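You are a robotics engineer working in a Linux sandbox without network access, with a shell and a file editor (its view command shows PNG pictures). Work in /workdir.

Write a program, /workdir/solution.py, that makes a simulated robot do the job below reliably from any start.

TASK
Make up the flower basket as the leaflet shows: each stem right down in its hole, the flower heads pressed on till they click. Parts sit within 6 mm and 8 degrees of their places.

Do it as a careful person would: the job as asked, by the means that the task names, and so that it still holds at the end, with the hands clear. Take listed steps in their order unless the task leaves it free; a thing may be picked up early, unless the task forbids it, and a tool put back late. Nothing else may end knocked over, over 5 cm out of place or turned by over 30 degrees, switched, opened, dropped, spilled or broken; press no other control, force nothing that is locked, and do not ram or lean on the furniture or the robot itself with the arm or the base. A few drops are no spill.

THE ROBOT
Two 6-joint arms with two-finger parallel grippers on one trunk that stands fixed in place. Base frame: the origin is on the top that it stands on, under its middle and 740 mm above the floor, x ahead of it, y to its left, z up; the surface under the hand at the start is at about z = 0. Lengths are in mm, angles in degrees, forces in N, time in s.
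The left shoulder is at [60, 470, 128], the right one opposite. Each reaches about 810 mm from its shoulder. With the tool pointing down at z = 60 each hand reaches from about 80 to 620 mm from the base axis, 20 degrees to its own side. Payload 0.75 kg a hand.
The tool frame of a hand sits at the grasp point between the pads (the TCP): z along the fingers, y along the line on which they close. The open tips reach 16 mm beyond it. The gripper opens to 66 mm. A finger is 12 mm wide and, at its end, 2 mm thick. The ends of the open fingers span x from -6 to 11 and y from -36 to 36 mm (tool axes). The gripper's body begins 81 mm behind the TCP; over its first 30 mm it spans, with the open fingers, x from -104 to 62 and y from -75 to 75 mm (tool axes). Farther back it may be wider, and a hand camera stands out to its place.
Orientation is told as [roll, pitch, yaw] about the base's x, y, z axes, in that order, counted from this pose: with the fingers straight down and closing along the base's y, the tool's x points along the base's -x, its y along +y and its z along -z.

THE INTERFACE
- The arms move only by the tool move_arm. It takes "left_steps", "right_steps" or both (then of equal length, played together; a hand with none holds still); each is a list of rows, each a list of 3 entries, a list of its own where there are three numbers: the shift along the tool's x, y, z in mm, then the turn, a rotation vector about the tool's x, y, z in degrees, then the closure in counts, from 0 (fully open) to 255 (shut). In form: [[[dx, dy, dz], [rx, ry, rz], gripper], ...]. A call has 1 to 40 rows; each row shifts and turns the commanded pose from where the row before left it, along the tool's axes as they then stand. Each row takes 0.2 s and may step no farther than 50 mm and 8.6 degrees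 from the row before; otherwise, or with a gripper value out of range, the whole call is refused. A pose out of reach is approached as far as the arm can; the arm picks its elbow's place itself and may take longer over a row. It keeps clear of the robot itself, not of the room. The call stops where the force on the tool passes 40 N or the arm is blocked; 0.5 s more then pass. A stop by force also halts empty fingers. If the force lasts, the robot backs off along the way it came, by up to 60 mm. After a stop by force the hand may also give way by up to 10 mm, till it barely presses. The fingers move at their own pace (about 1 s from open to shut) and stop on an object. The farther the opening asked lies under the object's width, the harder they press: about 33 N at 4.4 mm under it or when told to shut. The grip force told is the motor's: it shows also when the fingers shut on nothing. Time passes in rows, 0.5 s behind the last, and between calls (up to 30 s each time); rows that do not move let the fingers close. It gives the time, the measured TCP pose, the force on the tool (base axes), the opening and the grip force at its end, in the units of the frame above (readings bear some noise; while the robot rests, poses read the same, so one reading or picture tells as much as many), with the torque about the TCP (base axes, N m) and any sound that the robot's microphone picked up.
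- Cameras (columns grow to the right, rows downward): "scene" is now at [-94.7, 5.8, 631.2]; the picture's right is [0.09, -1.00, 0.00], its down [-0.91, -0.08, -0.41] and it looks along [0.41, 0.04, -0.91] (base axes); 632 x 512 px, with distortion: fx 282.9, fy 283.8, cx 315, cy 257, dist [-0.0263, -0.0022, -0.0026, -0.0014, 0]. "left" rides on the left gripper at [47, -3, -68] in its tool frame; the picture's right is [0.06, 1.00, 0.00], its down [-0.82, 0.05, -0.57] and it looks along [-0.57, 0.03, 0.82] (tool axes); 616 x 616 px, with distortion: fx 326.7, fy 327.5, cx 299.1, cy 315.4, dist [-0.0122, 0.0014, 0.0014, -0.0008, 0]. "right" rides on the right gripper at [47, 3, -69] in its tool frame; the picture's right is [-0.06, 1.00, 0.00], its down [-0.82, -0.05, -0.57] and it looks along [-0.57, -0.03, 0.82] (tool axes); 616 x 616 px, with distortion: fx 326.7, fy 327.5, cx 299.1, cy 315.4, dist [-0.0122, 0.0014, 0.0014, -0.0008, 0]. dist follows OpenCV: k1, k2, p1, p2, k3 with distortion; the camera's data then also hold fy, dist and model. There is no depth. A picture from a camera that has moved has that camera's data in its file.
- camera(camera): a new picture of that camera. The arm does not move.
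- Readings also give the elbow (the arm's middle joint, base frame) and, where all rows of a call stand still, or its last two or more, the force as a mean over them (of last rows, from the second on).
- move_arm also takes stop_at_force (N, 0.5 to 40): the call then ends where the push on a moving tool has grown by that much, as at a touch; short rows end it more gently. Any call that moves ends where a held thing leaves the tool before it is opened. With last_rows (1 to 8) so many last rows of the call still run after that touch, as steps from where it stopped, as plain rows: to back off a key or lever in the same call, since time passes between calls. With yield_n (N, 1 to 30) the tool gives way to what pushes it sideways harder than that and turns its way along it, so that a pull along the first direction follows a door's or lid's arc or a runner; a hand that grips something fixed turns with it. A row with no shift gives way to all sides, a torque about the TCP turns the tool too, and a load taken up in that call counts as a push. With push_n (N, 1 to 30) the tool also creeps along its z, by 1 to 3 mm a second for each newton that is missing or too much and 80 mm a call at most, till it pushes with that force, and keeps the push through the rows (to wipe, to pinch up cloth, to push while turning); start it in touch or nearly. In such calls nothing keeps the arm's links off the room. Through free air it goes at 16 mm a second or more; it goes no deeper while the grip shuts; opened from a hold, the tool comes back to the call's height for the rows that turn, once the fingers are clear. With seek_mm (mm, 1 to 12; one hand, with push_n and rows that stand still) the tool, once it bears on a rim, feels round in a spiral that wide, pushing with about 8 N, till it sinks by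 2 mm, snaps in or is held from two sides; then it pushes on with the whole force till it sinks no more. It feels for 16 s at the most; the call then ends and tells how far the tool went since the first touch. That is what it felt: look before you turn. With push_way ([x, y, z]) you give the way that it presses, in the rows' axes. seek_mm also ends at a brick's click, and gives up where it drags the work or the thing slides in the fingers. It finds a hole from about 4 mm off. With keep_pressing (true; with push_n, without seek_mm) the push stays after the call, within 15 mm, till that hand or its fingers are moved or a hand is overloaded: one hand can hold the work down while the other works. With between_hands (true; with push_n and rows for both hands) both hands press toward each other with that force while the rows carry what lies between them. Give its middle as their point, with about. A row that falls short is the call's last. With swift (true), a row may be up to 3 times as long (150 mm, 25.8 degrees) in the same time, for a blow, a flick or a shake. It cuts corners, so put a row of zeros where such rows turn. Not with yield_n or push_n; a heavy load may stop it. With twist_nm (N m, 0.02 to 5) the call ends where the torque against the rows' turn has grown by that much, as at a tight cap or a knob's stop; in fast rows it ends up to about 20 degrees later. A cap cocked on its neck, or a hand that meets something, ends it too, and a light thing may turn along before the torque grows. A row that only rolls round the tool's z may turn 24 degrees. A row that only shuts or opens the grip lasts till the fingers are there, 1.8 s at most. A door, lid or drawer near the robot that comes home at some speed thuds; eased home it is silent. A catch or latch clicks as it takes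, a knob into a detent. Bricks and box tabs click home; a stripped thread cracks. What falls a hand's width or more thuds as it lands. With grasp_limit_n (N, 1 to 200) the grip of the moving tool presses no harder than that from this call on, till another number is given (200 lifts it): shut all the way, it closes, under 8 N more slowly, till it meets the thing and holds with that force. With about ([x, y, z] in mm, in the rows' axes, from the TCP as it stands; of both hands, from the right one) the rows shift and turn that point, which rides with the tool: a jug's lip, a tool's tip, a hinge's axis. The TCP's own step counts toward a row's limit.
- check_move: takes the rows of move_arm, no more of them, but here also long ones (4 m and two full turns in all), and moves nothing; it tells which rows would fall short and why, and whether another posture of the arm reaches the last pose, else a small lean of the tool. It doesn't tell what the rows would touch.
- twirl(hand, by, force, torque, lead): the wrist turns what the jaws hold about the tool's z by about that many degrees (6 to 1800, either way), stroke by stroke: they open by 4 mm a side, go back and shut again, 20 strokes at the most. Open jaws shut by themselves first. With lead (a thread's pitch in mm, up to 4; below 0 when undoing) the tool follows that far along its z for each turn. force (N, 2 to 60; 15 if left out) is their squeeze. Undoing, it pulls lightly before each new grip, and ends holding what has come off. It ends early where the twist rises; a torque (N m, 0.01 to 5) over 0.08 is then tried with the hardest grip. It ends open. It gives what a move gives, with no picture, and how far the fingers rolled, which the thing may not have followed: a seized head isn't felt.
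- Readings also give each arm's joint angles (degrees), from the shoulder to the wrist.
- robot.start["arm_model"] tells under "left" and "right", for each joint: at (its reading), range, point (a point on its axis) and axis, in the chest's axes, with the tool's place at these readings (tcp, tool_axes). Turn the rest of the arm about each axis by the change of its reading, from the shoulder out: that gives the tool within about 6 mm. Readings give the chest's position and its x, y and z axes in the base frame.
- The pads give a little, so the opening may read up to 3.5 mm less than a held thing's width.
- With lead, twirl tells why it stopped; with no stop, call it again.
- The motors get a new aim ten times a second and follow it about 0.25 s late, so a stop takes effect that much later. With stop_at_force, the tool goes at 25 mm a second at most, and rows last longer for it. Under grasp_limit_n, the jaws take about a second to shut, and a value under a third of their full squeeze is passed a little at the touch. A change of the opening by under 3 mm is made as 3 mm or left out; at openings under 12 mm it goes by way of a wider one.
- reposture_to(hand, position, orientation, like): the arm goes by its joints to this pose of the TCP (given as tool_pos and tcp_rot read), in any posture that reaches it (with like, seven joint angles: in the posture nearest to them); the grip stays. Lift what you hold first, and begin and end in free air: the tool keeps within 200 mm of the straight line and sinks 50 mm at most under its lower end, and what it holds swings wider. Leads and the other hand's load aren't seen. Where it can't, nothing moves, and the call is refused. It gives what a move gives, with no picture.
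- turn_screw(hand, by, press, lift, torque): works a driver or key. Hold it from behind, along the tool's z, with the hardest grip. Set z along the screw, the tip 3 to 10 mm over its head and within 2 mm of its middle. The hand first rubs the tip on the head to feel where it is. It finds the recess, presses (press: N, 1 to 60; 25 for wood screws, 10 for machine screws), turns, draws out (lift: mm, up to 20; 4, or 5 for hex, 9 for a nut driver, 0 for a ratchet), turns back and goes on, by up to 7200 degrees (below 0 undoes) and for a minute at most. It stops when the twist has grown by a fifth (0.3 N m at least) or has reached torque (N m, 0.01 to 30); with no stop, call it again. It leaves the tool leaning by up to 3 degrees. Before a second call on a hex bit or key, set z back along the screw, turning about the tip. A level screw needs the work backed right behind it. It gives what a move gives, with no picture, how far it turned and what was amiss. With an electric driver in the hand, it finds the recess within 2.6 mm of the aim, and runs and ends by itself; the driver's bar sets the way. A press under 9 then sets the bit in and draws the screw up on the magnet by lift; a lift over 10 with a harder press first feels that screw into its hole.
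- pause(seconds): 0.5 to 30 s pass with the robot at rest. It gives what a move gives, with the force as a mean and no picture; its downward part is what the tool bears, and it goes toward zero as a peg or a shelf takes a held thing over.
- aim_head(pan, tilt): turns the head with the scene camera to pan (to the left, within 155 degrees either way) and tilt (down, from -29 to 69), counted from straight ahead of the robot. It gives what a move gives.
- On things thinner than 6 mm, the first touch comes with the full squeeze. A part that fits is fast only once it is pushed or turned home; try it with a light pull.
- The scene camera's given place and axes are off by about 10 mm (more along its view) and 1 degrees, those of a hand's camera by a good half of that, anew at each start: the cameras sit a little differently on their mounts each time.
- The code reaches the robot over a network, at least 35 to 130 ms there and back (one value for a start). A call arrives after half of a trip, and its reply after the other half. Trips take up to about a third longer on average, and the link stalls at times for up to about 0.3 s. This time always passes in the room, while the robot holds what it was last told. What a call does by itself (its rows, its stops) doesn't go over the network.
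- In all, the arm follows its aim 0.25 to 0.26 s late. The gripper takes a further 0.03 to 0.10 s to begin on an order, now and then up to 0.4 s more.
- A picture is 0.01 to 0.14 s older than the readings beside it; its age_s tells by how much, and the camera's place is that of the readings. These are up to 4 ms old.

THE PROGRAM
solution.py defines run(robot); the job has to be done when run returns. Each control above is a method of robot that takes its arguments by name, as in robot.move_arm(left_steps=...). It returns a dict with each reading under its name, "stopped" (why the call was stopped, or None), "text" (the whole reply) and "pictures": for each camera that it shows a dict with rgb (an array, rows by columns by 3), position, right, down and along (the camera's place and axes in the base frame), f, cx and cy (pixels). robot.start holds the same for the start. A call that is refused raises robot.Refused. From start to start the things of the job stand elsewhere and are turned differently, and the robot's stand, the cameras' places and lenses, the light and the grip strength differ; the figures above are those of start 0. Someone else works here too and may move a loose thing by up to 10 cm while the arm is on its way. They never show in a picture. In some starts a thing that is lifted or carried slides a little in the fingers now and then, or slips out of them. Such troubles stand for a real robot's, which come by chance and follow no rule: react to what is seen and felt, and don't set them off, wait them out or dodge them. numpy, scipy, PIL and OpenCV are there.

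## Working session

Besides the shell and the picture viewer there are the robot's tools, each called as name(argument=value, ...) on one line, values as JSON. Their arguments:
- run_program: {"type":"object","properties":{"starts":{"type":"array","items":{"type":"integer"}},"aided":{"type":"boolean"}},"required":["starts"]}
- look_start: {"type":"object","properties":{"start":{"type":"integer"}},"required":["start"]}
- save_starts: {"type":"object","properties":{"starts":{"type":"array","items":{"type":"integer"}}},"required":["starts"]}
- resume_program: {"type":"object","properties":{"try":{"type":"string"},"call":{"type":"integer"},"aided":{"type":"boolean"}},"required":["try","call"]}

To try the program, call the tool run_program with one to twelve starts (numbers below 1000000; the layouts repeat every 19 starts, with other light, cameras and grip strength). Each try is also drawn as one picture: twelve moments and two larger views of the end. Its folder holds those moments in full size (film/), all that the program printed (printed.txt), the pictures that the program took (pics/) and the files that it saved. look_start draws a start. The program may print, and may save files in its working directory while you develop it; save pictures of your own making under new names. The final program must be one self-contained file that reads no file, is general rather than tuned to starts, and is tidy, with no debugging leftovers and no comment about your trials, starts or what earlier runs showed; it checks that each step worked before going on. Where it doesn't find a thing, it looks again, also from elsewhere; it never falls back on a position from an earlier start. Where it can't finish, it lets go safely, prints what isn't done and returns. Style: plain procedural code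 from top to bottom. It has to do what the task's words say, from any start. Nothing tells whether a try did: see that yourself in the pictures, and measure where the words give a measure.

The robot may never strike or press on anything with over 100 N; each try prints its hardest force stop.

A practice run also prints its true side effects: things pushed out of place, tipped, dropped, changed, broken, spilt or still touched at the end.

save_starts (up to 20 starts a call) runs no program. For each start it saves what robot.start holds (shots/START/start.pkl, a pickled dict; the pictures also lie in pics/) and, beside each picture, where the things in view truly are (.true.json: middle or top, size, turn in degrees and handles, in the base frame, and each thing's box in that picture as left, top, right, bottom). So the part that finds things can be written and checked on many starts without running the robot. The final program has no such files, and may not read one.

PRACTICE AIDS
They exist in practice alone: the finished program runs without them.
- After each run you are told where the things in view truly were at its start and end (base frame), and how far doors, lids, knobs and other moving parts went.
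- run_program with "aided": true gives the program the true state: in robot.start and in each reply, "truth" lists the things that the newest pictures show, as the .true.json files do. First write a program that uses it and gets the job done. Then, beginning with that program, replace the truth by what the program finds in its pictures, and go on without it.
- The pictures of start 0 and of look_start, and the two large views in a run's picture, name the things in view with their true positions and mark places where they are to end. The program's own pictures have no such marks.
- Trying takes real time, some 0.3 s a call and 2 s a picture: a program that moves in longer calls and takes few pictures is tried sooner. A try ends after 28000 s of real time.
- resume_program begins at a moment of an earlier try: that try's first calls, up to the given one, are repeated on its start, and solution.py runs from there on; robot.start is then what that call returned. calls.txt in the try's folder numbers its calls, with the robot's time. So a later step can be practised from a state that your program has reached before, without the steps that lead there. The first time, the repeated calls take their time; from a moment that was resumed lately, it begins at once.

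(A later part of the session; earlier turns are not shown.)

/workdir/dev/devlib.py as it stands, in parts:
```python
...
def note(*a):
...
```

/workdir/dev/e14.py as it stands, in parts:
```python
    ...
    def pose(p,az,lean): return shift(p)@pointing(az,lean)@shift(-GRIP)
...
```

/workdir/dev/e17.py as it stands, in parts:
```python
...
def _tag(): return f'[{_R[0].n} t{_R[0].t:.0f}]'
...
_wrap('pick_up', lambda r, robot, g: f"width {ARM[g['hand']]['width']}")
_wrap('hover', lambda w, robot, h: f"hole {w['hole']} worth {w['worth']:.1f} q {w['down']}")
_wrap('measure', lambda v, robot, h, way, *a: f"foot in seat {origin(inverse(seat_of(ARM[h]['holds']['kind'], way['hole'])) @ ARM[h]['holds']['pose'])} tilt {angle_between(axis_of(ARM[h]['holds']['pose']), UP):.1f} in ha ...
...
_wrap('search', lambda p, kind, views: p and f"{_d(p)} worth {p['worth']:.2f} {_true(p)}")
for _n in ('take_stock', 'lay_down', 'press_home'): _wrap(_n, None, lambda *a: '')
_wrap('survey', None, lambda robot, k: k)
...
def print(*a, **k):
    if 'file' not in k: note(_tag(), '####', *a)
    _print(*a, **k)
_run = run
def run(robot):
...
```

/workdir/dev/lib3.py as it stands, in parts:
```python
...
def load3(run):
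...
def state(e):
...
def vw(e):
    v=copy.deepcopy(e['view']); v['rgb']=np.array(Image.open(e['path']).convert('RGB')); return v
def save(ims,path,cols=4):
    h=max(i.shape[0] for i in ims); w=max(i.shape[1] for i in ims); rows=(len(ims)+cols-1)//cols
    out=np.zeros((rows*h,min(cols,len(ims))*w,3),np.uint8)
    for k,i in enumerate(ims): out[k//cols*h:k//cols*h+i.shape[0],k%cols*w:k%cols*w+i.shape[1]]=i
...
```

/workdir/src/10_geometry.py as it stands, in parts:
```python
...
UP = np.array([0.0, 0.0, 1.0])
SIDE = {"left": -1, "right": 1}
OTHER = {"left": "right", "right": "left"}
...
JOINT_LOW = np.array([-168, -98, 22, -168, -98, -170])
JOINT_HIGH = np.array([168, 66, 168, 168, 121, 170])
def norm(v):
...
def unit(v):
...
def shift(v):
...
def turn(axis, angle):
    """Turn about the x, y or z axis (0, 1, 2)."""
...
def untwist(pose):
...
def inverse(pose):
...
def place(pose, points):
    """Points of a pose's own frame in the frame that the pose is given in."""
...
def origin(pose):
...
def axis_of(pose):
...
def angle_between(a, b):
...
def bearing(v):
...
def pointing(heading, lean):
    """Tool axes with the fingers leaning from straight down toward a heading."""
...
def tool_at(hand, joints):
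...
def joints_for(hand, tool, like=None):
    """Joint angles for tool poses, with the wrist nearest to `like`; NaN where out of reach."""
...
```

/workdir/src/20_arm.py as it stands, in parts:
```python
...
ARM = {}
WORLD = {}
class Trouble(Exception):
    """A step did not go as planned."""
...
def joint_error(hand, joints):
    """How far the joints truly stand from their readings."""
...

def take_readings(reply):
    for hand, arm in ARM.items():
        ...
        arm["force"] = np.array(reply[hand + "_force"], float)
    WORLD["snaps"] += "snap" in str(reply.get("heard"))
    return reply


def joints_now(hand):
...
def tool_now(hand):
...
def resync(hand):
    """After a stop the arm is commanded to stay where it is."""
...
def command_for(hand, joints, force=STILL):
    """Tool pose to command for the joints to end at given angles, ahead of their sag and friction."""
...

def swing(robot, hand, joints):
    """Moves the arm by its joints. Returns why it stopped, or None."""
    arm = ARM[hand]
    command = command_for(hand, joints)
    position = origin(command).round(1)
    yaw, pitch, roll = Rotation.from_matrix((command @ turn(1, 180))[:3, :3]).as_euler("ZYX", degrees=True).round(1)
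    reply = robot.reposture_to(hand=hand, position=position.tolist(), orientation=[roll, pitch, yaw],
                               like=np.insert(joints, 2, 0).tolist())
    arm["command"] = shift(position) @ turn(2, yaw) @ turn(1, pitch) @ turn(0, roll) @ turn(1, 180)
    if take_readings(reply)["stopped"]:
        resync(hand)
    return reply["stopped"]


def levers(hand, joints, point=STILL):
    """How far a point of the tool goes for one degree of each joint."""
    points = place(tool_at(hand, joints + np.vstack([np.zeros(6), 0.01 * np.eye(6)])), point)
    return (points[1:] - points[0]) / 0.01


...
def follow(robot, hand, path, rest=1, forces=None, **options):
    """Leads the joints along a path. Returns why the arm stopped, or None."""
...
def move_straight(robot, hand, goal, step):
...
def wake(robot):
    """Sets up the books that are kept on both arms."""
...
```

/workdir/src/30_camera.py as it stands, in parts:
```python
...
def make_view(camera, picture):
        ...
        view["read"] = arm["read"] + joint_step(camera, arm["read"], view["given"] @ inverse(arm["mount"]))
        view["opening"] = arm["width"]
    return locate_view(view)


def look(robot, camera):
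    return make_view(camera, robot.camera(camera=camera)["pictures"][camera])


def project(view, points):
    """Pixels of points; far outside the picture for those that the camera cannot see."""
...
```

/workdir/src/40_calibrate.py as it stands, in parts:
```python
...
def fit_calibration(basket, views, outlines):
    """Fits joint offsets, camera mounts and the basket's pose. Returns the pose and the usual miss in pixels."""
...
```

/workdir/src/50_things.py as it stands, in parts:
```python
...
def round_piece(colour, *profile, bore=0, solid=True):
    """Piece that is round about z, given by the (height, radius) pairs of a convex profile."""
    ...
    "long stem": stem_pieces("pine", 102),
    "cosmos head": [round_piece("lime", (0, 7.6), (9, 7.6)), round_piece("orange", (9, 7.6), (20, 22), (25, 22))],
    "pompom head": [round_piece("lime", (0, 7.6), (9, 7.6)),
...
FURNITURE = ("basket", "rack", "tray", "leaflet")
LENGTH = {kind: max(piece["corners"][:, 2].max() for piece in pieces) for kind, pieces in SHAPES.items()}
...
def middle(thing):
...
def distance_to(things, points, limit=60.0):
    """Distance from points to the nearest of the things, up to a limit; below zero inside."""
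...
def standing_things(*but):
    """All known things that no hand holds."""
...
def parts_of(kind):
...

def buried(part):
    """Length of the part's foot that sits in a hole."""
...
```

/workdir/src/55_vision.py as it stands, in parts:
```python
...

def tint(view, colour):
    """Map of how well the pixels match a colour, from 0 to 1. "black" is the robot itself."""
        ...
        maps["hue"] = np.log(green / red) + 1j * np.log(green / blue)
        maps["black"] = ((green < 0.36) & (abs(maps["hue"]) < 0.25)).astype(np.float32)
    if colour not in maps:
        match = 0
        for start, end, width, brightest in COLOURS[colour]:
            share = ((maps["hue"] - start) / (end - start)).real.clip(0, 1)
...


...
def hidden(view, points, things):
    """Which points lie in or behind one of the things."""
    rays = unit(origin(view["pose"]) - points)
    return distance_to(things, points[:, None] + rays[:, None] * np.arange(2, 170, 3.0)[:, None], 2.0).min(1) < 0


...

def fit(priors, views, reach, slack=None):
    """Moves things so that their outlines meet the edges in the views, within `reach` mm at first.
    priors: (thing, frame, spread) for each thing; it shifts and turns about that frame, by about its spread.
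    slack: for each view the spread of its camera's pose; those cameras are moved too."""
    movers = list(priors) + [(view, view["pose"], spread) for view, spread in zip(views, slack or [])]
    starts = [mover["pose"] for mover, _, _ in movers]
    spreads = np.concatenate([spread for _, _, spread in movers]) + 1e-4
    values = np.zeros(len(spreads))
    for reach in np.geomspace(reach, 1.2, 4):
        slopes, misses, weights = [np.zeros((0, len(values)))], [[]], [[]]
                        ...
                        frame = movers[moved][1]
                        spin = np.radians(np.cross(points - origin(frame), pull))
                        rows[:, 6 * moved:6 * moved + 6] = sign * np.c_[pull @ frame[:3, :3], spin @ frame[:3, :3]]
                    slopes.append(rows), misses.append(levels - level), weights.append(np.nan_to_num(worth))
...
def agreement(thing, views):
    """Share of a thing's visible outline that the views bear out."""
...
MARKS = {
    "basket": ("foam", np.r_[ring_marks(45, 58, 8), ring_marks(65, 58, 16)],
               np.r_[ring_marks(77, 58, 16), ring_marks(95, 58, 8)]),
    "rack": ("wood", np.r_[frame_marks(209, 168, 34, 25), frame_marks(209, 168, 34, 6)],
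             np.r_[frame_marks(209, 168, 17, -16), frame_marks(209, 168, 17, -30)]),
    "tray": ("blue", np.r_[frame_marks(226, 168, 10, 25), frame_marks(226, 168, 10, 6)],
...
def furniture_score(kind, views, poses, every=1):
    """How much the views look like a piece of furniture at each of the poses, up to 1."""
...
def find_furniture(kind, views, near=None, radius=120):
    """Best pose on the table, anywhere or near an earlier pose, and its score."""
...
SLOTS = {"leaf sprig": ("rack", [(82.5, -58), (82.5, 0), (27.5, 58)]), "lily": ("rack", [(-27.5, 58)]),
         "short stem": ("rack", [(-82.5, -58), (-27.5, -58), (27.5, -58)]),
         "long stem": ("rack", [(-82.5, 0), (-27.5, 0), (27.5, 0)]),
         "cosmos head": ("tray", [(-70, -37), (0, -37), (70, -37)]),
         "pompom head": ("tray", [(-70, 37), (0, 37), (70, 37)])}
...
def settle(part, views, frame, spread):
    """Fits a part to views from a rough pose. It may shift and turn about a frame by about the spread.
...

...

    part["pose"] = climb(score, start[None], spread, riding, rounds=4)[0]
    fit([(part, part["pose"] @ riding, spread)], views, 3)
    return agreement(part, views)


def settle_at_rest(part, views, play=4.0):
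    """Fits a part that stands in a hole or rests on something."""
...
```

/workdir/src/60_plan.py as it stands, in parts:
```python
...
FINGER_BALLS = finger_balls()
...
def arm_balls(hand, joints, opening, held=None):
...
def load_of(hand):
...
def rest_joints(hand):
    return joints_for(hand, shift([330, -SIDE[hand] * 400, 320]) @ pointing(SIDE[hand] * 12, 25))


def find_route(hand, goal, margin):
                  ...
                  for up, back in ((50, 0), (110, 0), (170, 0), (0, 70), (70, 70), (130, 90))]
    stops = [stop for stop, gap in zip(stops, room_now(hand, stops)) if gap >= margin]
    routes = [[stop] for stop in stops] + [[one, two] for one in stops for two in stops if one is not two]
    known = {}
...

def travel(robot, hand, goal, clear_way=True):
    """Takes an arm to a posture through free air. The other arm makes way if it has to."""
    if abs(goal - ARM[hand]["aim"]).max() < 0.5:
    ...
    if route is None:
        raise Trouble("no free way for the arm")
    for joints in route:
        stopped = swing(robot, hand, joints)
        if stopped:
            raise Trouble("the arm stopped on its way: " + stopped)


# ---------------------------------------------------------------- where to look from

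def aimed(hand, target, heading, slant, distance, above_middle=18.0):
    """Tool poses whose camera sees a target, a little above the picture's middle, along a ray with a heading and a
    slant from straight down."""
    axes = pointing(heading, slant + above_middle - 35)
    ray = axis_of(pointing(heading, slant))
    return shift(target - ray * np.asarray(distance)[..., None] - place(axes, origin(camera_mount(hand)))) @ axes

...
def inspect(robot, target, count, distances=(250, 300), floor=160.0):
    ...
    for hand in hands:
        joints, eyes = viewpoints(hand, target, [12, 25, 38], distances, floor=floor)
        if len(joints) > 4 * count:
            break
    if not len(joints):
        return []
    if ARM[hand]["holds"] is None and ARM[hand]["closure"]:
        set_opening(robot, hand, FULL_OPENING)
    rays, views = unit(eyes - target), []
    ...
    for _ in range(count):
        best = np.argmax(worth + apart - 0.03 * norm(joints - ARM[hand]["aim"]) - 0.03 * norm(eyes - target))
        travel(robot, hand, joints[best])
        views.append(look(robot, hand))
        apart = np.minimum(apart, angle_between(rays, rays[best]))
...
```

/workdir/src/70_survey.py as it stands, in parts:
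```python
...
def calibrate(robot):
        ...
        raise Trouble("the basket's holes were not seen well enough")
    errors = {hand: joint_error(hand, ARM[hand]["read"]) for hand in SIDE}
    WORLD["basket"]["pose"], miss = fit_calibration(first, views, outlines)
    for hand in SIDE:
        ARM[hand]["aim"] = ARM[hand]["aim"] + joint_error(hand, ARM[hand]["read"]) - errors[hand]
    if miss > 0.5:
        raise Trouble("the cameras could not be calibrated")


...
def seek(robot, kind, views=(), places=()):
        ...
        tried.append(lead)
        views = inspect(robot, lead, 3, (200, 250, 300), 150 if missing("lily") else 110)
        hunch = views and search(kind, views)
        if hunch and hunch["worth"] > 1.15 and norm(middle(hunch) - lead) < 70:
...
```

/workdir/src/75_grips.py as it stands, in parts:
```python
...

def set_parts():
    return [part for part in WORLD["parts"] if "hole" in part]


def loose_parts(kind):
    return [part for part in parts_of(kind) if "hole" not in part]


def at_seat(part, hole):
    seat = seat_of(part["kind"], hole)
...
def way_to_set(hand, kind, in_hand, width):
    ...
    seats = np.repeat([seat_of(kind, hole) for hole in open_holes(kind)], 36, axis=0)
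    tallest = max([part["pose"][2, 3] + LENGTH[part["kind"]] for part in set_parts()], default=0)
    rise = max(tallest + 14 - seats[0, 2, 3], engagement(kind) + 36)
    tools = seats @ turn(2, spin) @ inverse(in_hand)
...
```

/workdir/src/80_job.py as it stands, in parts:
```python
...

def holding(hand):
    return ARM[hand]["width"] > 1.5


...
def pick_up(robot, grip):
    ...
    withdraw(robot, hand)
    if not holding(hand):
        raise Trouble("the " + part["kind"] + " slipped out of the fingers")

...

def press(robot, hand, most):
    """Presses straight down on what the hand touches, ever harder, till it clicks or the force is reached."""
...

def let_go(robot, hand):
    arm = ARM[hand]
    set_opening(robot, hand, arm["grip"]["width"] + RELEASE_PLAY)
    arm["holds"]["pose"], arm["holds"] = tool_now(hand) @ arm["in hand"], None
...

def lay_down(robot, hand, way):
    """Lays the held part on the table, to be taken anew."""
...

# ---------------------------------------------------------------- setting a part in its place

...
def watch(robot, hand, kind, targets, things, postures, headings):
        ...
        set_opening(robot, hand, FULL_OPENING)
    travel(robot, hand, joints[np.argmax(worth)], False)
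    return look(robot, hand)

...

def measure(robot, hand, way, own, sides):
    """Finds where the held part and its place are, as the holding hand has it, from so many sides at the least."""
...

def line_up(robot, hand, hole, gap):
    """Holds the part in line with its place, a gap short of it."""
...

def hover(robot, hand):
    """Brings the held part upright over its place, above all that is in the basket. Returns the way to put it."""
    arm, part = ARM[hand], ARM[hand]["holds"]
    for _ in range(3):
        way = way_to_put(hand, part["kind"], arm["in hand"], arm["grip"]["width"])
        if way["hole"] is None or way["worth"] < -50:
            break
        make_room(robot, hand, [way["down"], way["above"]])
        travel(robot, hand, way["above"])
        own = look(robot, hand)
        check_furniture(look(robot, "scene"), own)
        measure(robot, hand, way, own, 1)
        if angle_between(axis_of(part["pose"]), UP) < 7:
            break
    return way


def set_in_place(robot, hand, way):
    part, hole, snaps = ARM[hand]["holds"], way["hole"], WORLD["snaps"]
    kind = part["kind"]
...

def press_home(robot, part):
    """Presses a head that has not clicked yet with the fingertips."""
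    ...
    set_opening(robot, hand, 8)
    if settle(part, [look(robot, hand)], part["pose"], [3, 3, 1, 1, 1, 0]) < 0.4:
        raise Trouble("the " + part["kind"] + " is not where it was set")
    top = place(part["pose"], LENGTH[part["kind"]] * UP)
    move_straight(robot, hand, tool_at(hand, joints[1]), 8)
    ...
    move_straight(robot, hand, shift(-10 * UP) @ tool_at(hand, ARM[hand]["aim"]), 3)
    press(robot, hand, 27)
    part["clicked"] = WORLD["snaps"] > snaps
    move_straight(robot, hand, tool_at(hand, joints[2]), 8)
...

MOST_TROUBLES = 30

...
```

View /workdir/pics/a.png

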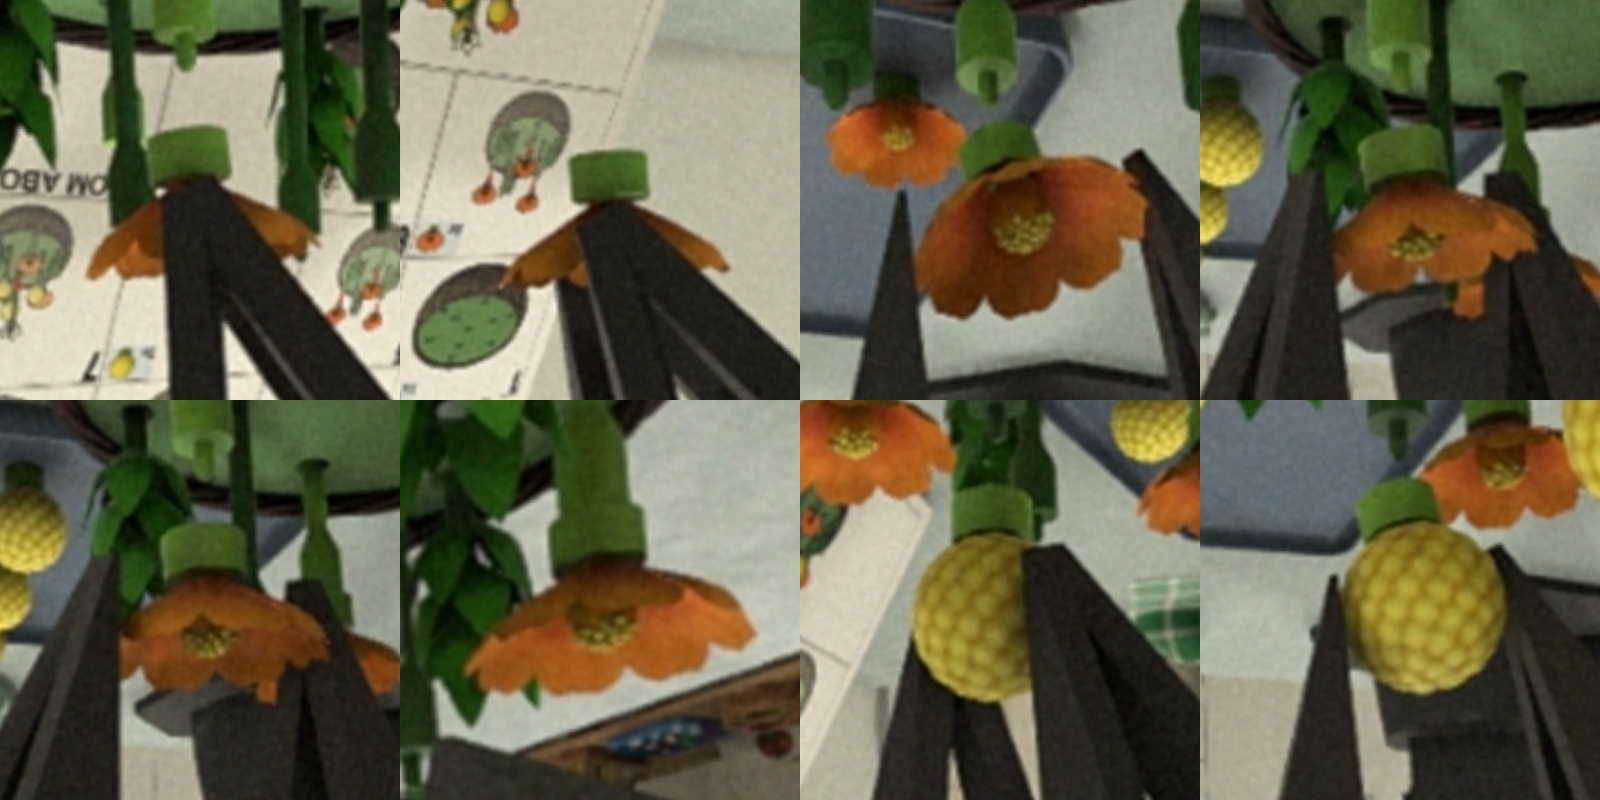

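```bash
cd /workdir && cp -r src dev/src_022 && python - <<'E'
import re
def sub(f,a,b,c=1):
    s=open('src/'+f).read(); assert s.count(a)>=1,(f,a); assert c!=1 or s.count(a)==1,(f,a,s.count(a)); open('src/'+f,'w').write(s.replace(a,b))
sub('50_things.py','''round_piece("orange", (9, 7.6), (20, 22), (25, 22))''','''round_piece("orange", (9, 4.5), (21, 22), (25, 22))''')
# cameras: count snaps, remember the arms
sub('30_camera.py','''    return make_view(camera, robot.camera(camera=camera)["pictures"][camera])
''','''    reply = robot.camera(camera=camera)
    listen(reply)
    view = make_view(camera, reply["pictures"][camera])
    view["arms"] = [arm_balls(hand, joints_now(hand), ARM[hand]["width"]) for hand in SIDE]
    return view
''')
sub('30_camera.py','''        view["opening"] = arm["width"]
''','')
sub('20_arm.py','''def take_readings(reply):''','''def listen(reply):
    WORLD["snaps"] += "snap" in str(reply.get("heard"))


def take_readings(reply):''')
sub('20_arm.py','''    WORLD["snaps"] += "snap" in str(reply.get("heard"))
    return reply''','''    listen(reply)
    return reply''')
sub('55_vision.py','''        maps["black"] = ((green < 0.36) & (abs(maps["hue"]) < 0.25)).astype(np.float32)
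''','''        maps["black"] = ((green < 0.36) & (abs(maps["hue"]) < 0.25)).astype(np.float32)
        if view["camera"] == "scene":
            blank_arms(view, maps["black"])
''')
sub('55_vision.py','''def tint(view, colour):''','''def blank_arms(view, mask):
    for centres, radii in view["arms"]:
        depths = (centres - origin(view["pose"])) @ axis_of(view["pose"])
        for pixel, size in zip(project(view, centres), 1.15 * (radii + 8) * view["focal"][0] / np.maximum(depths, 100)):
            cv2.circle(mask, pixel.round().astype(int).tolist(), int(size), 1, -1)


def tint(view, colour):''')
sub('55_vision.py','''    """Which points lie in or behind one of the things."""
    rays = unit(origin(view["pose"]) - points)
    return distance_to(things, points[:, None] + rays[:, None] * np.arange(2, 170, 3.0)[:, None], 2.0).min(1) < 0
''','''    """Which points lie in or behind one of the things or a finger."""
    rays = unit(origin(view["pose"]) - points)
    found = distance_to(things, points[:, None] + rays[:, None] * np.arange(2, 170, 3.0)[:, None], 2.0).min(1) < 0
    for centres, radii in view["arms"]:
        offsets = centres[:2 * len(FINGER_BALLS)] - points[:, None]
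        depths = np.clip((offsets * rays[:, None]).sum(-1), 0, 100)
        found |= (norm(offsets - depths[..., None] * rays[:, None]) < radii[:2 * len(FINGER_BALLS)] + 1.5).any(1)
    return found
''')
sub('55_vision.py','''def fit(priors, views, reach, slack=None):
    """Moves things so that their outlines meet the edges in the views, within `reach` mm at first.
    priors: (thing, frame, spread) for each thing; it shifts and turns about that frame, by about its spread.
    slack: for each view the spread of its camera's pose; those cameras are moved too."""
    movers = list(priors) + [(view, view["pose"], spread) for view, spread in zip(views, slack or [])]
    starts = [mover["pose"] for mover, _, _ in movers]
    spreads = np.concatenate([spread for _, _, spread in movers]) + 1e-4
    values = np.zeros(len(spreads))
''','''def fit(priors, views, reach, slack=None, expected=None):
    """Moves things so that their outlines meet the edges in the views, within `reach` mm at first.
    priors: (thing, frame, spread) for each thing; it shifts and turns about that frame, by about its spread.
    slack: for each view the spread of its camera's pose; those cameras are moved too.
    expected: the pose that the first thing's spread counts from, if that is not its present one."""
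    movers = list(priors) + [(view, view["pose"], spread) for view, spread in zip(views, slack or [])]
    starts = [mover["pose"] for mover, _, _ in movers]
    spreads = np.concatenate([spread for _, _, spread in movers]) + 1e-4
    values = np.zeros(len(spreads))
    if expected is not None:
        values[:6] = untwist(inverse(priors[0][1]) @ starts[0] @ inverse(expected) @ priors[0][1])
        starts[0] = expected
''')
sub('55_vision.py','''    fit([(part, part["pose"] @ riding, spread)], views, 3)
''','''    fit([(part, frame, spread)], views, 3, expected=start)
''')
sub('60_plan.py','''    return joints_for(hand, shift([330, -SIDE[hand] * 400, 320]) @ pointing(SIDE[hand] * 12, 25))''',
'''    return joints_for(hand, shift([410, -SIDE[hand] * 410, 330]) @ pointing(SIDE[hand] * 10, 15))''')
E
cat > /tmp/v.py <<'E'
exec(open('/workdir/dev/lib3.py').read())
L=load3('022'); state(L[341] if 341 in L else L[340])
for h in SIDE: print(h,rest_joints(h), room_now(h,rest_joints(h)))
E
python /tmp/v.py
```

```text
left [ 9.68 -8.03 80.69  0.08 92.34 -0.3 ] 20.0
right [ 9.68 -8.03 80.69  0.08 92.34 -0.3 ] 20.0
```

```bash
cd /workdir && python - <<'E'
def sub(f,a,b,c=1):
    s=open('src/'+f).read(); assert s.count(a)>=1,(f,a); assert c!=1 or s.count(a)==1,(f,a,s.count(a)); open('src/'+f,'w').write(s.replace(a,b))
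sub('55_vision.py','''                        spin = np.radians(np.cross(points - origin(frame), pull))
''','''                        spin = np.radians(np.cross(points - place(frame, values[6 * moved:6 * moved + 3]), pull))
''')
sub('60_plan.py','''    stops = [stop for stop, gap in zip(stops, room_now(hand, stops)) if gap >= margin]
''','''    rng = WORLD["rng"]
    strays = start + np.outer(rng.random(60), goal - start) + rng.normal([0, 0, -12, 0, 0, 0], [12, 12, 15, 15, 15, 15], (60, 6))
    stops += list(strays[((strays > JOINT_LOW + 12) & (strays < JOINT_HIGH - 12)).all(1) & (abs(strays[:, 4]) > 15)])
    stops = [stop for stop, gap in zip(stops, room_now(hand, stops)) if gap >= margin][:36]
''')
sub('60_plan.py','''def travel(robot, hand, goal, clear_way=True):
''','''def drive(robot, hand, route):
    for joints in route:
        stopped = swing(robot, hand, joints)
        if stopped:
            raise Trouble("the arm stopped on its way: " + stopped)


def travel(robot, hand, goal, clear_way=True):
''')
sub('60_plan.py','''        raise Trouble("no free way for the arm")
    for joints in route:
        stopped = swing(robot, hand, joints)
        if stopped:
            raise Trouble("the arm stopped on its way: " + stopped)
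''','''        raise Trouble("no free way for the arm")
    drive(robot, hand, route)


def travel_to_best(robot, hand, postures, worth):
    """Takes an arm to the best of some postures that it has a free way to. Returns which one that is."""
    for _ in range(4):
        best = np.argmax(worth)
        route = find_route(hand, postures[best], 16)
        if route:
            drive(robot, hand, route)
            return best
        worth = worth - 100 * (norm(postures - postures[best]) < 40)
    raise Trouble("no free way for the arm")
''')
sub('60_plan.py','''        joints, eyes = viewpoints(hand, target, [12, 25, 38], distances, floor=floor)
        if len(joints) > 4 * count:
            break
    if not len(joints):
        return []
''','''        joints, eyes = viewpoints(hand, target, [12, 25, 38], distances, floor=floor)
        if len(joints) > 4 * count:
            break
    if not len(joints):
        return []
    travel(robot, OTHER[hand], rest_joints(OTHER[hand]))
''')
sub('60_plan.py','''        best = np.argmax(worth + apart - 0.03 * norm(joints - ARM[hand]["aim"]) - 0.03 * norm(eyes - target))
        travel(robot, hand, joints[best])
''','''        effort = 0.03 * norm(joints - ARM[hand]["aim"]) + 0.03 * norm(eyes - target)
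        best = travel_to_best(robot, hand, joints, worth + apart - effort)
''')
sub('80_job.py','''    travel(robot, hand, joints[np.argmax(worth)], False)
''','''    travel_to_best(robot, hand, joints, worth)
''')
E
cat > /tmp/v.py <<'E'
exec(open('/workdir/dev/lib3.py').read())
L=load3('022'); ns=sorted(L)
for n in (339,340,379,345,346):
    if n not in L: continue
    state(L[n]); print(n,L[n]['stack'][-3:],ARM['right']['aim'])
state(L[340])
class R:
    pass
def drive(robot,hand,route): print(np.array(route))
look=lambda r,h: None
set_opening=lambda *a: None
hand='left'; arm=ARM[hand]; part=arm['holds']
way=way_to_put(hand,part['kind'],arm['in hand'],44)
part['pose']=tool_now(hand)@arm['in hand']
targets=np.array([origin(part["pose"]), place(seat_of(part['kind'], way["hole"]), 9 * UP)])
for st in (ARM['right']['aim'],rest_joints('right')):
  ARM['right']['aim']=st
  for hd in (0,45,90,135):
    t=time.time(); watch(None,'right',part['kind'],targets,standing_things(),[arm['aim'],way['down']],[hd]); print(time.time()-t)
E
python /tmp/v.py
```

```text
339 ['take_step', 'g', 'hover'] [ 15.63 -29.12 103.29  -1.55  80.88   3.54]
340 ['take_step', 'g', 'hover'] [ 15.63 -29.12 103.29  -1.55  80.88   3.54]
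379 ['run', 'take_step', 'set_in_place'] [ 30.21   8.9   96.49  50.81  57.3  -81.93]
346 ['take_step', 'g', 'hover'] [ 15.63 -29.12 103.29  -1.55  80.88   3.54]
[[ 34.08  -8.26 117.    52.17  52.33 -82.32]]
0.07851028442382812
[[ 28.82   7.43  98.18  51.15  73.27 -96.36]]
0.027413368225097656
[[ 56.    -8.28  70.73 -33.09 101.23  37.78]
 [ 99.46 -10.6  125.75 -51.43  78.92 119.4 ]
 [ 96.37   0.42 117.35 -66.54  65.25 108.76]]
0.4632568359375
[[ 34.56 -16.54 110.97 -23.93  96.88  30.15]
 [ 66.28  -6.14 131.02 -39.37  83.61  61.05]
 [ 92.72  -8.11 127.15 -71.19  53.6  105.1 ]]
0.24275445938110352
[[ 34.08  -8.26 117.    52.17  52.33 -82.32]]
0.027329444885253906
[[ 28.82   7.43  98.18  51.15  73.27 -96.36]]
0.026599645614624023
[[ 46.8   -9.14  74.01  -0.46  97.83  36.67]
 [ 93.17  -5.1   98.11 -38.16  77.13  78.66]]
0.6591672897338867
[[ 37.18  -5.14 108.05 -29.08 105.56  32.54]
 [ 92.72  -8.11 127.15 -71.19  53.6  105.1 ]]
0.16312909126281738
```

```bash
cd /workdir && python - <<'E'
def sub(f,a,b,c=1):
    s=open('src/'+f).read(); assert s.count(a)>=1,(f,a); assert c!=1 or s.count(a)==1,(f,a,s.count(a)); open('src/'+f,'w').write(s.replace(a,b))
def between(f,a,b,new):
    s=open('src/'+f).read(); i=s.index(a); j=s.index(b,i) if b else len(s); open('src/'+f,'w').write(s[:i]+new+s[j:])
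between('20_arm.py','def swing(','def levers(','''def swing(robot, hand, joints):
    """Moves the arm by its joints. Returns why it stopped, or None."""
    arm, start = ARM[hand], ARM[hand]["aim"]
    command = command_for(hand, joints)
    position = origin(command).round(1)
    yaw, pitch, roll = Rotation.from_matrix((command @ turn(1, 180))[:3, :3]).as_euler("ZYX", degrees=True).round(1)
    try:
        reply = robot.reposture_to(hand=hand, position=position.tolist(), orientation=[roll, pitch, yaw],
                                   like=np.insert(joints, 2, 0).tolist())
    except robot.Refused:
        return follow(robot, hand, np.linspace(start, joints, int(abs(joints - start).max() / 3) + 2))
    arm["command"] = shift(position) @ turn(2, yaw) @ turn(1, pitch) @ turn(0, roll) @ turn(1, 180)
    if take_readings(reply)["stopped"]:
        resync(hand)
    return reply["stopped"]


''')
sub('70_survey.py','''    errors = {hand: joint_error(hand, ARM[hand]["read"]) for hand in SIDE}
    WORLD["basket"]["pose"], miss = fit_calibration(first, views, outlines)
    for hand in SIDE:
        ARM[hand]["aim"] = ARM[hand]["aim"] + joint_error(hand, ARM[hand]["read"]) - errors[hand]
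    if miss > 0.5:
        raise Trouble("the cameras could not be calibrated")
''','''    pose, miss = fit_calibration(first, views, outlines)
    for hand in SIDE:
        ARM[hand]["calibration"] *= miss < 0.5
        resync(hand)
    if miss >= 0.5:
        raise Trouble("the cameras could not be calibrated")
    WORLD["basket"]["pose"] = pose
''')
sub('70_survey.py','''        views = inspect(robot, lead, 3, (200, 250, 300), 150 if missing("lily") else 110)
''','''        views = inspect(robot, lead, 3, (200, 250, 300, 340), max(150 if missing("lily") else 110, basket_top() + 20))
''')
sub('50_things.py','''def buried(part):''','''def set_parts():
    return [part for part in WORLD["parts"] if "hole" in part]


def basket_top():
    return max([part["pose"][2, 3] + LENGTH[part["kind"]] for part in set_parts()], default=0)


def buried(part):''')
sub('75_grips.py','''def set_parts():
    return [part for part in WORLD["parts"] if "hole" in part]


''','')
sub('75_grips.py','''    tallest = max([part["pose"][2, 3] + LENGTH[part["kind"]] for part in set_parts()], default=0)
    rise = max(tallest + 14''','''    rise = max(basket_top() + 14''')
between('80_job.py','def press(robot','def let_go(','''def press(robot, hand, most, is_home):
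    """Presses straight down on what the hand touches, ever harder, till it is home or the force is reached."""
    joints, load = joints_now(hand), 0.0
    ARM[hand]["aim"] = joints
    while load < most and not is_home() and ARM[hand]["force"][2] < 30:
        if follow(robot, hand, [joints] * 3, forces=np.outer(load + np.array([1, 2, 3]), -UP)):
            return
        load += 3
    relax(robot, hand, load)


''')
sub('80_job.py','''    let_go(robot, hand)
    forget(part)
''','''    let_go(robot, hand)
    forget(part)
''')
between('80_job.py','def measure(','def line_up(','''def measure(robot, hand, way, own, close):
    """Finds where the held part and its place are, as the holding hand has it: roughly, or closely from two sides."""
    arm, part = ARM[hand], ARM[hand]["holds"]
    kind, support = part["kind"], support_of(part["kind"], way["hole"])
    part["pose"] = tool_now(hand) @ arm["in hand"]
    targets = np.array([origin(part["pose"]), place(seat_of(kind, way["hole"]), (engagement(kind) + 2) * UP)])
    things, views = standing_things(support if kind in STEM_OF else None), [own]
    headings = [bearing(targets[0] - origin(own["pose"]))]
    plain = shows(own, targets[1:], things + [part])
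    for count in range(2 if close and not plain else 1):
        views.append(watch(robot, OTHER[hand], kind, targets, things, [arm["aim"], way["down"]], headings))
        headings = headings[:plain + count] + [bearing(targets[0] - origin(views[-1]["pose"]))]
    slack = tie_to_basket(views)
    if kind in STEM_OF and settle_at_rest(support, views, 1.5) < 0.35:
        WORLD["in doubt"] = True
        raise Trouble("the " + support["kind"] + " is not where it was set")
    expected = tool_now(hand) @ arm["in hand"]
    pads = tool_now(hand) @ shift(place(arm["in hand"], arm["grip"]["height"] * UP))
    spread = np.r_[2.5, 2, 2.5, [4.5 if close else 1.5] * 3] if kind in STEM_OF else np.r_[3, 1, 3, 2.5, 5, 2.5]
    for doubt in (1, 3, 8):
        part["pose"] = expected
        if settle(part, views, pads, doubt * spread) > 0.5:
            break
    else:
        raise Trouble("the " + kind + " is not seen in the fingers")
    priors = [(part, pads, doubt * spread), (support, shift(targets[1]), np.r_[2, 2, 1.5, 0, 0, 0.5])]
    fit(priors, views, 2.5, slack, expected)
    arm["in hand"] = inverse(tool_now(hand)) @ part["pose"]


''')
sub('80_job.py','measure(robot, hand, way, own, 1)','measure(robot, hand, way, own, False)')
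between('80_job.py','def set_in_place(','def press_home(','''def stays_put(part, views):
    """Whether views show a part that has been set still in its place."""
    kind, seen = part["kind"], dict(part)
    WORLD["parts"] = [seen if other is part else other for other in WORLD["parts"]]
    agreed = settle(seen, views, part["pose"] @ shift(engagement(kind) * UP), [1.5, 1.5, 4, 2, 2, 0])
    WORLD["parts"] = [part if other is seen else other for other in WORLD["parts"]]
    if agreed < 0.4 or not at_seat(seen, part["hole"]):
        return False
    part["pose"] = seen["pose"]
    return True


def set_in_place(robot, hand, way):
    part, hole, snaps = ARM[hand]["holds"], way["hole"], WORLD["snaps"]
    kind = part["kind"]
    for attempt in range(4):
        line_up(robot, hand, hole, 10 if kind in STEM_OF else 16)
        own = look(robot, hand)
        if attempt:
            check_furniture(look(robot, "scene"), own)
        measure(robot, hand, way, own, True)
        if enter(robot, hand, hole) or WORLD["snaps"] > snaps:
            break
    else:
        raise Trouble("the " + kind + " does not go in")
    if kind in STEM_OF:
        press(robot, hand, 21, lambda: WORLD["snaps"] > snaps)
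    else:
        lower(robot, hand, hole, -2)
        press(robot, hand, 21, lambda: height_over(hand, hole) < 3)
    part.update(hole=hole, clicked=WORLD["snaps"] > snaps, presses=0)
    let_go(robot, hand, seat_of(kind, hole))
    views = [look(robot, hand), look(robot, OTHER[hand])]
    tie_to_basket(views)
    if not stays_put(part, views) and not part["clicked"]:
        forget(part)
        raise Trouble("the " + kind + " did not stay in its place")


''')
between('80_job.py','def let_go(','def lay_down(','''def let_go(robot, hand, pose):
    """Leaves the held part at a pose."""
    arm = ARM[hand]
    set_opening(robot, hand, arm["grip"]["width"] + RELEASE_PLAY)
    arm["holds"]["pose"], arm["holds"] = pose, None
    withdraw(robot, hand)


''')
between('80_job.py','def lay_down(','# ---------------------------------------------------------------- setting','''def lay_down(robot, hand):
    """Lays the held part on the table, to be taken anew."""
    arm, part = ARM[hand], ARM[hand]["holds"]
    way = way_to_lay(hand, part["kind"], arm["in hand"], arm["grip"]["width"])
    if way["worth"] < -50:
        raise Trouble("there is no way to put the " + part["kind"] + " down")
    make_room(robot, hand, [way["down"], way["above"]])
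    travel(robot, hand, way["above"])
    move_straight(robot, hand, tool_at(hand, way["down"]), 5)
    relax(robot, hand)
    let_go(robot, hand, tool_now(hand) @ arm["in hand"])
    forget(part)


''')
sub('80_job.py','''    press(robot, hand, 27)
''','''    press(robot, hand, 30, lambda: WORLD["snaps"] > snaps)
''')
sub('80_job.py','''    if settle(part, [look(robot, hand)], part["pose"], [3, 3, 1, 1, 1, 0]) < 0.4:
''','''    if settle(part, [look(robot, hand)], part["pose"], [3, 3, 1, 1, 1, 0]) < 0.4:
        WORLD["in doubt"] = True
''')
between('80_job.py','def hover(','def stays_put(','''def hover(robot, hand):
    """Brings the held part upright over its place, above all that is in the basket.
    Returns the way to set it, or None if it has to be taken another way."""
    arm, part = ARM[hand], ARM[hand]["holds"]
    for _ in range(3):
        way = way_to_put(hand, part["kind"], arm["in hand"], arm["grip"]["width"])
        if way["hole"] is None or way["worth"] < -50:
            return None
        make_room(robot, hand, [way["down"], way["above"]])
        travel(robot, hand, way["above"])
        own = look(robot, hand)
        check_furniture(look(robot, "scene"), own)
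        measure(robot, hand, way, own, False)
        if angle_between(axis_of(part["pose"]), UP) < 7:
            break
    return way


''')
between('80_job.py','MOST_TROUBLES = 30',None,'''MOST_STEPS = 140
MOST_TROUBLES = 30


def check_basket(robot):
    """Looks at all that has been set and strikes what is not in its place. Returns whether all is well."""
    views = inspect(robot, middle(WORLD["basket"]) + 70 * UP, 3, (230, 270, 310), basket_top() + 10)
    tie_to_basket(views)
    count, WORLD["in doubt"] = len(set_parts()), False
    for kind in reversed(ORDER):
        for part in parts_of(kind):
            bears_head = any(part_at(head, part.get("hole", -1)) for head in STEM_OF if STEM_OF[head] == kind)
            if "hole" in part and not bears_head and not stays_put(part, views):
                forget(part)
    return len(set_parts()) == count


def take_stock(robot):
    """Frees the hands, and finds again what has been moved, dropped or laid down."""
    for hand, arm in ARM.items():
        part = arm["holds"]
        if part and set_opening(robot, hand, 0) < EMPTY_GRIP:
            part["pose"], arm["holds"] = tool_now(hand) @ arm["in hand"], None
            forget(part)
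        if clearance(hand, arm["aim"], arm["width"], standing_things(), load_of(hand)) < 8:
            withdraw(robot, hand)
    overview(robot)
    for kind in ("basket", "tray", "rack"):
        if WORLD[kind]["moved"]:
            survey(robot, kind)
    if WORLD.get("in doubt"):
        check_basket(robot)
    for kind in ORDER:
        if missing(kind) and open_holes(kind):
            seek(robot, kind, places=[WORLD["lost at"]] if "lost at" in WORLD else [])
            for part in loose_parts(kind):
                for hole in open_holes(kind):
                    if at_seat(part, hole):
                        part.update(hole=hole, clicked=False, presses=0)


def unpressed():
    return [part for part in set_parts() if part["kind"] in STEM_OF and not part["clicked"]]


def take_step(robot):
    """Does the next thing that the leaflet asks for. Returns whether the basket is finished."""
    for hand, arm in ARM.items():
        if arm["holds"]:
            arm["tries"] += 1
            way = arm["tries"] < 4 and hover(robot, hand)
            if way:
                set_in_place(robot, hand, way)
            else:
                lay_down(robot, hand)
                take_stock(robot)
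            return False
    for part in unpressed():
        if part["presses"] < 3:
            press_home(robot, part)
            return False
    for kind in ORDER:
        if open_holes(kind):
            if not loose_parts(kind):
                raise Trouble("a " + kind + " is not to be found")
            pick_up(robot, choose_grip(kind))
            return False
    if not check_basket(robot):
        raise Trouble("a part has left its place")
    return True


def finish(robot):
    """Lets go of what is still held, takes the hands away and tells what is not done."""
    try:
        for hand, arm in ARM.items():
            if arm["holds"]:
                withdraw(robot, hand)
                lay_down(robot, hand)
        rest_arms(robot)
    except Trouble as trouble:
        print("Not done: the hands could not be cleared away:", trouble)
    for kind in ORDER:
        left = len(SLOTS[kind][1]) - sum("hole" in part for part in parts_of(kind))
        if left:
            print(f"Not done: {left} x {kind} not in the basket")
    for part in unpressed():
        print(f"Not done: a {part['kind']} was not heard to click")


def run(robot):
    wake(robot)
    prepared, unsure, troubles = False, False, 0
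    for _ in range(MOST_STEPS):
        try:
            if not prepared:
                prepare(robot)
            elif unsure:
                take_stock(robot)
            prepared, unsure = True, False
            if take_step(robot):
                break
        except (Trouble, ValueError) as trouble:
            print("Trouble:", trouble)
            troubles, unsure = troubles + 1, True
            if troubles == MOST_TROUBLES:
                break
    finish(robot)
''')
sub('80_job.py','''def holding(hand):
    return ARM[hand]["width"] > 1.5
''','''EMPTY_GRIP = 1.5
''')
sub('80_job.py','''    if not holding(hand):
        raise Trouble("the " + part["kind"] + " slipped''','''    if arm["width"] < EMPTY_GRIP:
        raise Trouble("the " + part["kind"] + " slipped''')
# stays_put without swapping
between('80_job.py','def stays_put(','def set_in_place(','''def stays_put(part, views):
    """Whether views show a part that has been set still in its place."""
    before = part["pose"]
    agreed = settle(part, views, before @ shift(engagement(part["kind"]) * UP), [1.5, 1.5, 4, 2, 2, 0])
    if agreed > 0.4 and at_seat(part, part["hole"]):
        return True
    part["pose"] = before
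    return False


''')
s=open('dev/e17.py').read()
s=s.replace('''lambda w, robot, h: f"hole''','''lambda w, robot, h: w and f"hole''')
s=s.replace("('take_stock', 'lay_down', 'press_home')","('take_stock', 'lay_down', 'press_home', 'check_basket')")
s=s.replace('''    if 'file' not in k: note(_tag(), '####', *a)
''','''    if 'file' not in k: note(_tag(), '####', *a)
    if any(isinstance(x, ValueError) for x in a): note(traceback.format_exc())
''')
open('dev/e17.py','w').write(s)
s=open('dev/lib3.py').read()
s=s.replace('''.convert('RGB')); return v''','''.convert('RGB'))
    if 'arms' not in v:
        keep=dict(ARM); ARM.update(e['state'][0]); v['arms']=[arm_balls(h,joints_now(h),ARM[h]['width']) for h in SIDE]; ARM.update(keep)
    return v''')
open('dev/lib3.py','w').write(s)
E
dev/build.sh; cat > /tmp/v.py <<'E'
exec(open('/workdir/dev/lib3.py').read())
L=load3('022'); ns=sorted(L)
# replay measures and furniture checks
def tr(e,part):
    c=[t for t in e['truth'] if t['name']==part['kind']]
    if not c: return None
    t=min(c,key=lambda t:norm(np.array(t['centre'])-middle(part))); return np.array(t['centre'])-middle(part),t['tilt']
for i,n in enumerate(ns):
    e=L[n]; st=e['stack']
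    if e['view']['camera']=='scene' and st[-1]=='hover':
        state(e); sc,own=vw(e),vw(L[ns[i-1]])
        try: check_furniture(sc,own)
        except Trouble as t: print(n,t)
    if e['view']['camera']!='scene' and st[-1] in('hover','set_in_place') and n>330:
        state(e); hand=e['view']['camera']; part=ARM[hand]['holds']
        if not part: continue
        obs=[]
        for m in ns[i+1:]:
            if L[m]['view']['camera']=='scene': continue
            if L[m]['stack'][-1]!='watch': break
            obs.append(m)
        if not obs: continue
        q=[vw(L[m]) for m in obs]; watch=lambda *a: q.pop(0) if len(q)>1 else q[0]
        kind=part['kind']; foot=origin(tool_now(hand)@ARM[hand]['in hand'])
        hole=min(open_holes(kind),key=lambda h:norm((origin(seat_of(kind,h))-foot)[:2]))
        t0=angle_between(axis_of(tool_now(hand)@ARM[hand]['in hand']),UP)
        try:
            measure(None,hand,dict(hole=hole,down=ARM[hand]['aim']),vw(e),st[-1]!='hover')
            print(n,st[-1],kind,len(obs),'foot',origin(inverse(seat_of(kind,hole))@part['pose']),'tilt %.1f -> %.1f'%(t0,angle_between(axis_of(part['pose']),UP)),tr(L[obs[-1]],part), '%.2f'%agreement(part,[vw(e)]+[vw(L[m]) for m in obs]))
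        except Trouble as t: print(n,t)
E
python /tmp/v.py
```

```text
374 hover cosmos head 1 foot [-0.42  0.62 52.73] tilt 0.1 -> 0.3 (array([-5.56,  1.76,  0.33]), 3) 0.82
379 set_in_place cosmos head 1 foot [ 1.35  1.29 19.08] tilt 0.6 -> 4.7 (array([-6.55,  2.43,  0.37]), 6) 0.88
388 hover cosmos head 1 foot [-0.68 -2.91 58.23] tilt 1.3 -> 2.6 (array([-5.97,  1.97,  0.08]), 5) 0.89
394 set_in_place cosmos head 1 foot [ 0.67 -1.01 19.08] tilt 1.1 -> 2.0 (array([-5.62,  1.99, -0.76]), 4) 0.90
420 hover cosmos head 1 foot [-4.84  1.45 56.52] tilt 0.2 -> 0.8 (array([-7.26,  2.08,  0.7 ]), 4) 0.79
433 hover cosmos head 1 foot [-0.36 -0.85 52.85] tilt 0.2 -> 0.9 (array([-6.32,  1.72,  0.59]), 7) 0.83
439 hover cosmos head 1 foot [-0.06 -0.63 53.49] tilt 0.5 -> 0.5 (array([-7.45,  0.65,  0.46]), 11) 0.82
440 the rack has been moved
444 set_in_place cosmos head 2 foot [-1.37 -1.56 16.65] tilt 0.1 -> 4.5 (array([-6.15,  0.88, -2.63]), 14) 0.82
475 hover cosmos head 1 foot [ 0.13  1.97 58.74] tilt 0.7 -> 1.2 (array([-7.72,  2.24,  2.94]), 6) 0.67
480 hover cosmos head 1 foot [-0.03  0.98 55.07] tilt 0.9 -> 0.8 (array([-5.38,  3.04, -0.21]), 4) 0.88
486 set_in_place cosmos head 2 foot [-0.45  1.43 16.18] tilt 0.2 -> 5.9 (array([-5.26,  2.32,  0.13]), 8) 0.89
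501 set_in_place cosmos head 2 foot [ 0.11  1.47 17.55] tilt 0.6 -> 4.6 (array([-4.83,  1.98,  2.52]), 3) 0.95
529 hover pompom head 1 foot [ 2.61  1.84 45.96] tilt 1.0 -> 1.8 (array([-6.84,  2.46,  0.86]), 2) 0.82
536 set_in_place pompom head 1 foot [ 1.63  1.45 18.95] tilt 0.6 -> 1.7 (array([-5.77,  2.69,  0.68]), 2) 0.91
560 hover pompom head 1 foot [-0.95  0.46 52.8 ] tilt 0.2 -> 0.4 (array([-7.45,  2.81,  2.58]), 0) 0.78
565 hover pompom head 1 foot [ 0.18 -1.22 55.09] tilt 0.4 -> 0.9 (array([-6.09,  1.61, -0.84]), 10) 0.82
569 set_in_place pompom head 2 foot [-2.7   0.33 15.67] tilt 1.5 -> 10.9 (array([-5.67,  2.82, -0.38]), 11) 0.95
604 hover pompom head 1 foot [-1.2  -0.55 53.62] tilt 0.6 -> 0.8 (array([ 38.76, -33.99, -52.6 ]), 2) 0.86
610 set_in_place pompom head 1 foot [ 1.55 -1.35 19.34] tilt 0.8 -> 3.4 (array([ 39.76, -31.34, -18.48]), 2) 0.88
635 hover lily 1 foot [ -2.67  -1.97 154.33] tilt 0.2 -> 0.2 (array([-9.85,  2.92, -0.19]), 0) 0.73
641 set_in_place lily 2 foot [-1.16 -3.7  46.67] tilt 0.5 -> 0.4 (array([-8.09,  3.69,  0.89]), 0) 0.88
```

```bash
cd /workdir && sed -i 's/\[4.5 if close else 1.5\]/[7 if close else 1.5]/' src/80_job.py && cat > /tmp/v2.py <<'E'
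exec(open('/workdir/dev/lib3.py').read())
L=load3('022'); ns=sorted(L)
e=L[440]; state(e); v=vw(e)
old=WORLD['rack']['seen']; new,w=find_furniture('rack',[v],old)
print(origin(new)-origin(old),w,furniture_score('rack',[v],old))
im=v['rgb'].copy(); m=(tint(v,'wood')*255).astype(np.uint8); m[tint(v,'black')>0]=100; m=np.dstack([m]*3)
for pose,c in((old,(0,255,0)),(new,(255,0,0))):
    for p in project(v,place(pose,MARKS['rack'][1])): cv2.circle(m,p.round().astype(int).tolist(),1,c,-1)
save([im,m],'/workdir/pics/a.png')
for n in ns:
    if L[n]['view']['camera']=='scene' and n>47:
        state(L[n]); v=vw(L[n]); out=[]
        for k in FURNITURE:
            old=WORLD[k]['seen']; new,w=find_furniture(k,[v],old); out.append('%s %.2f %.2f %3.0f'%(k,furniture_score(k,[v],old),w,norm(origin(new)-origin(old))))
        print(n,' | '.join(out))
E
python /tmp/v2.py
```

```text
[-18.13  82.03   0.  ] 0.34722224 0.15755208
58 basket 0.96 0.97   2 | rack 0.75 0.79   3 | tray 0.83 0.83   0 | leaflet 0.34 0.40  12
90 basket 0.52 0.52   1 | rack 0.71 0.77  13 | tray 0.55 0.57   4 | leaflet 0.37 0.43  24
125 basket 0.44 0.47   5 | rack 0.44 0.47  13 | tray 0.82 0.82   0 | leaflet 0.64 0.68   5
154 basket 0.73 0.76   6 | rack 0.75 0.79   4 | tray 0.82 0.82   0 | leaflet 0.20 0.25  17
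188 basket 0.83 0.85   1 | rack 0.97 0.97   2 | tray 0.59 0.60   3 | leaflet 0.52 0.52   1
216 basket 0.59 0.68   6 | rack 0.72 0.78   7 | tray 0.50 0.51   2 | leaflet 0.35 0.49  31
249 basket 0.81 0.86   2 | rack 0.93 0.94   3 | tray 0.82 0.82   0 | leaflet 0.41 0.43  25
280 basket 0.70 0.72   1 | rack 0.98 1.00   3 | tray 0.82 0.82   0 | leaflet 0.45 0.46   4
308 basket 0.81 0.84   4 | rack 0.98 1.00   4 | tray 0.41 0.44   6 | leaflet 0.55 0.59   8
340 basket 0.58 0.62   1 | rack 0.90 0.94   5 | tray 0.62 0.65   4 | leaflet 0.11 0.17 119
344 basket 0.75 0.80   2 | rack 0.98 1.00   4 | tray 0.83 0.83   0 | leaflet 0.89 0.89   0
347 basket 0.58 0.62   1 | rack 0.90 0.94   5 | tray 0.62 0.65   3 | leaflet 0.11 0.17 128
350 basket 0.75 0.80   4 | rack 0.98 1.00   3 | tray 0.82 0.82   0 | leaflet 0.88 0.88   9
357 basket 0.75 0.80   2 | rack 0.98 1.00   4 | tray 0.82 0.82   0 | leaflet 0.87 0.88   9
375 basket 0.74 0.80   2 | rack 0.98 1.00   3 | tray 0.75 0.75   0 | leaflet 0.13 0.17  26
386 basket 0.75 0.81   2 | rack 0.98 1.00   2 | tray 0.82 0.82   0 | leaflet 0.88 0.88   0
389 basket 0.50 0.52   4 | rack 0.93 0.97   3 | tray 0.74 0.74   1 | leaflet 0.12 0.24  25
421 basket 0.64 0.65   1 | rack 0.48 0.49   3 | tray 0.71 0.72   2 | leaflet 0.33 0.46  32
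426 basket 0.43 0.45   3 | rack 0.17 0.19 123 | tray 0.71 0.72   1 | leaflet 0.46 0.47   2
431 basket 0.65 0.68   2 | rack 0.98 1.00   2 | tray 0.85 0.85   1 | leaflet 0.88 0.88   0
434 basket 0.64 0.65   1 | rack 0.98 1.00   2 | tray 0.71 0.71   0 | leaflet 0.48 0.49  16
440 basket 0.37 0.39   3 | rack 0.16 0.35  84 | tray 0.71 0.71   1 | leaflet 0.33 0.43  15
476 basket 0.52 0.59   4 | rack 0.98 1.00   4 | tray 0.79 0.80   1 | leaflet 0.13 0.18  23
481 basket 0.54 0.61   4 | rack 0.98 1.00   3 | tray 0.88 0.88   1 | leaflet 0.17 0.24 113
530 basket 0.52 0.58   4 | rack 0.99 1.00   2 | tray 0.92 0.93   1 | leaflet 0.13 0.28 118
561 basket 0.53 0.58   3 | rack 0.77 0.82  11 | tray 0.96 0.96   0 | leaflet 0.21 0.22   2
566 basket 0.53 0.55   1 | rack 0.75 0.78   6 | tray 0.96 0.96   1 | leaflet 0.09 0.22  96
605 basket 0.40 0.47   4 | rack 0.98 1.00   2 | tray 0.98 0.98   0 | leaflet 0.06 0.18  85
636 basket 0.45 0.50   3 | rack 0.98 1.00   2 | tray 0.97 0.98   2 | leaflet 0.63 0.63   0
```

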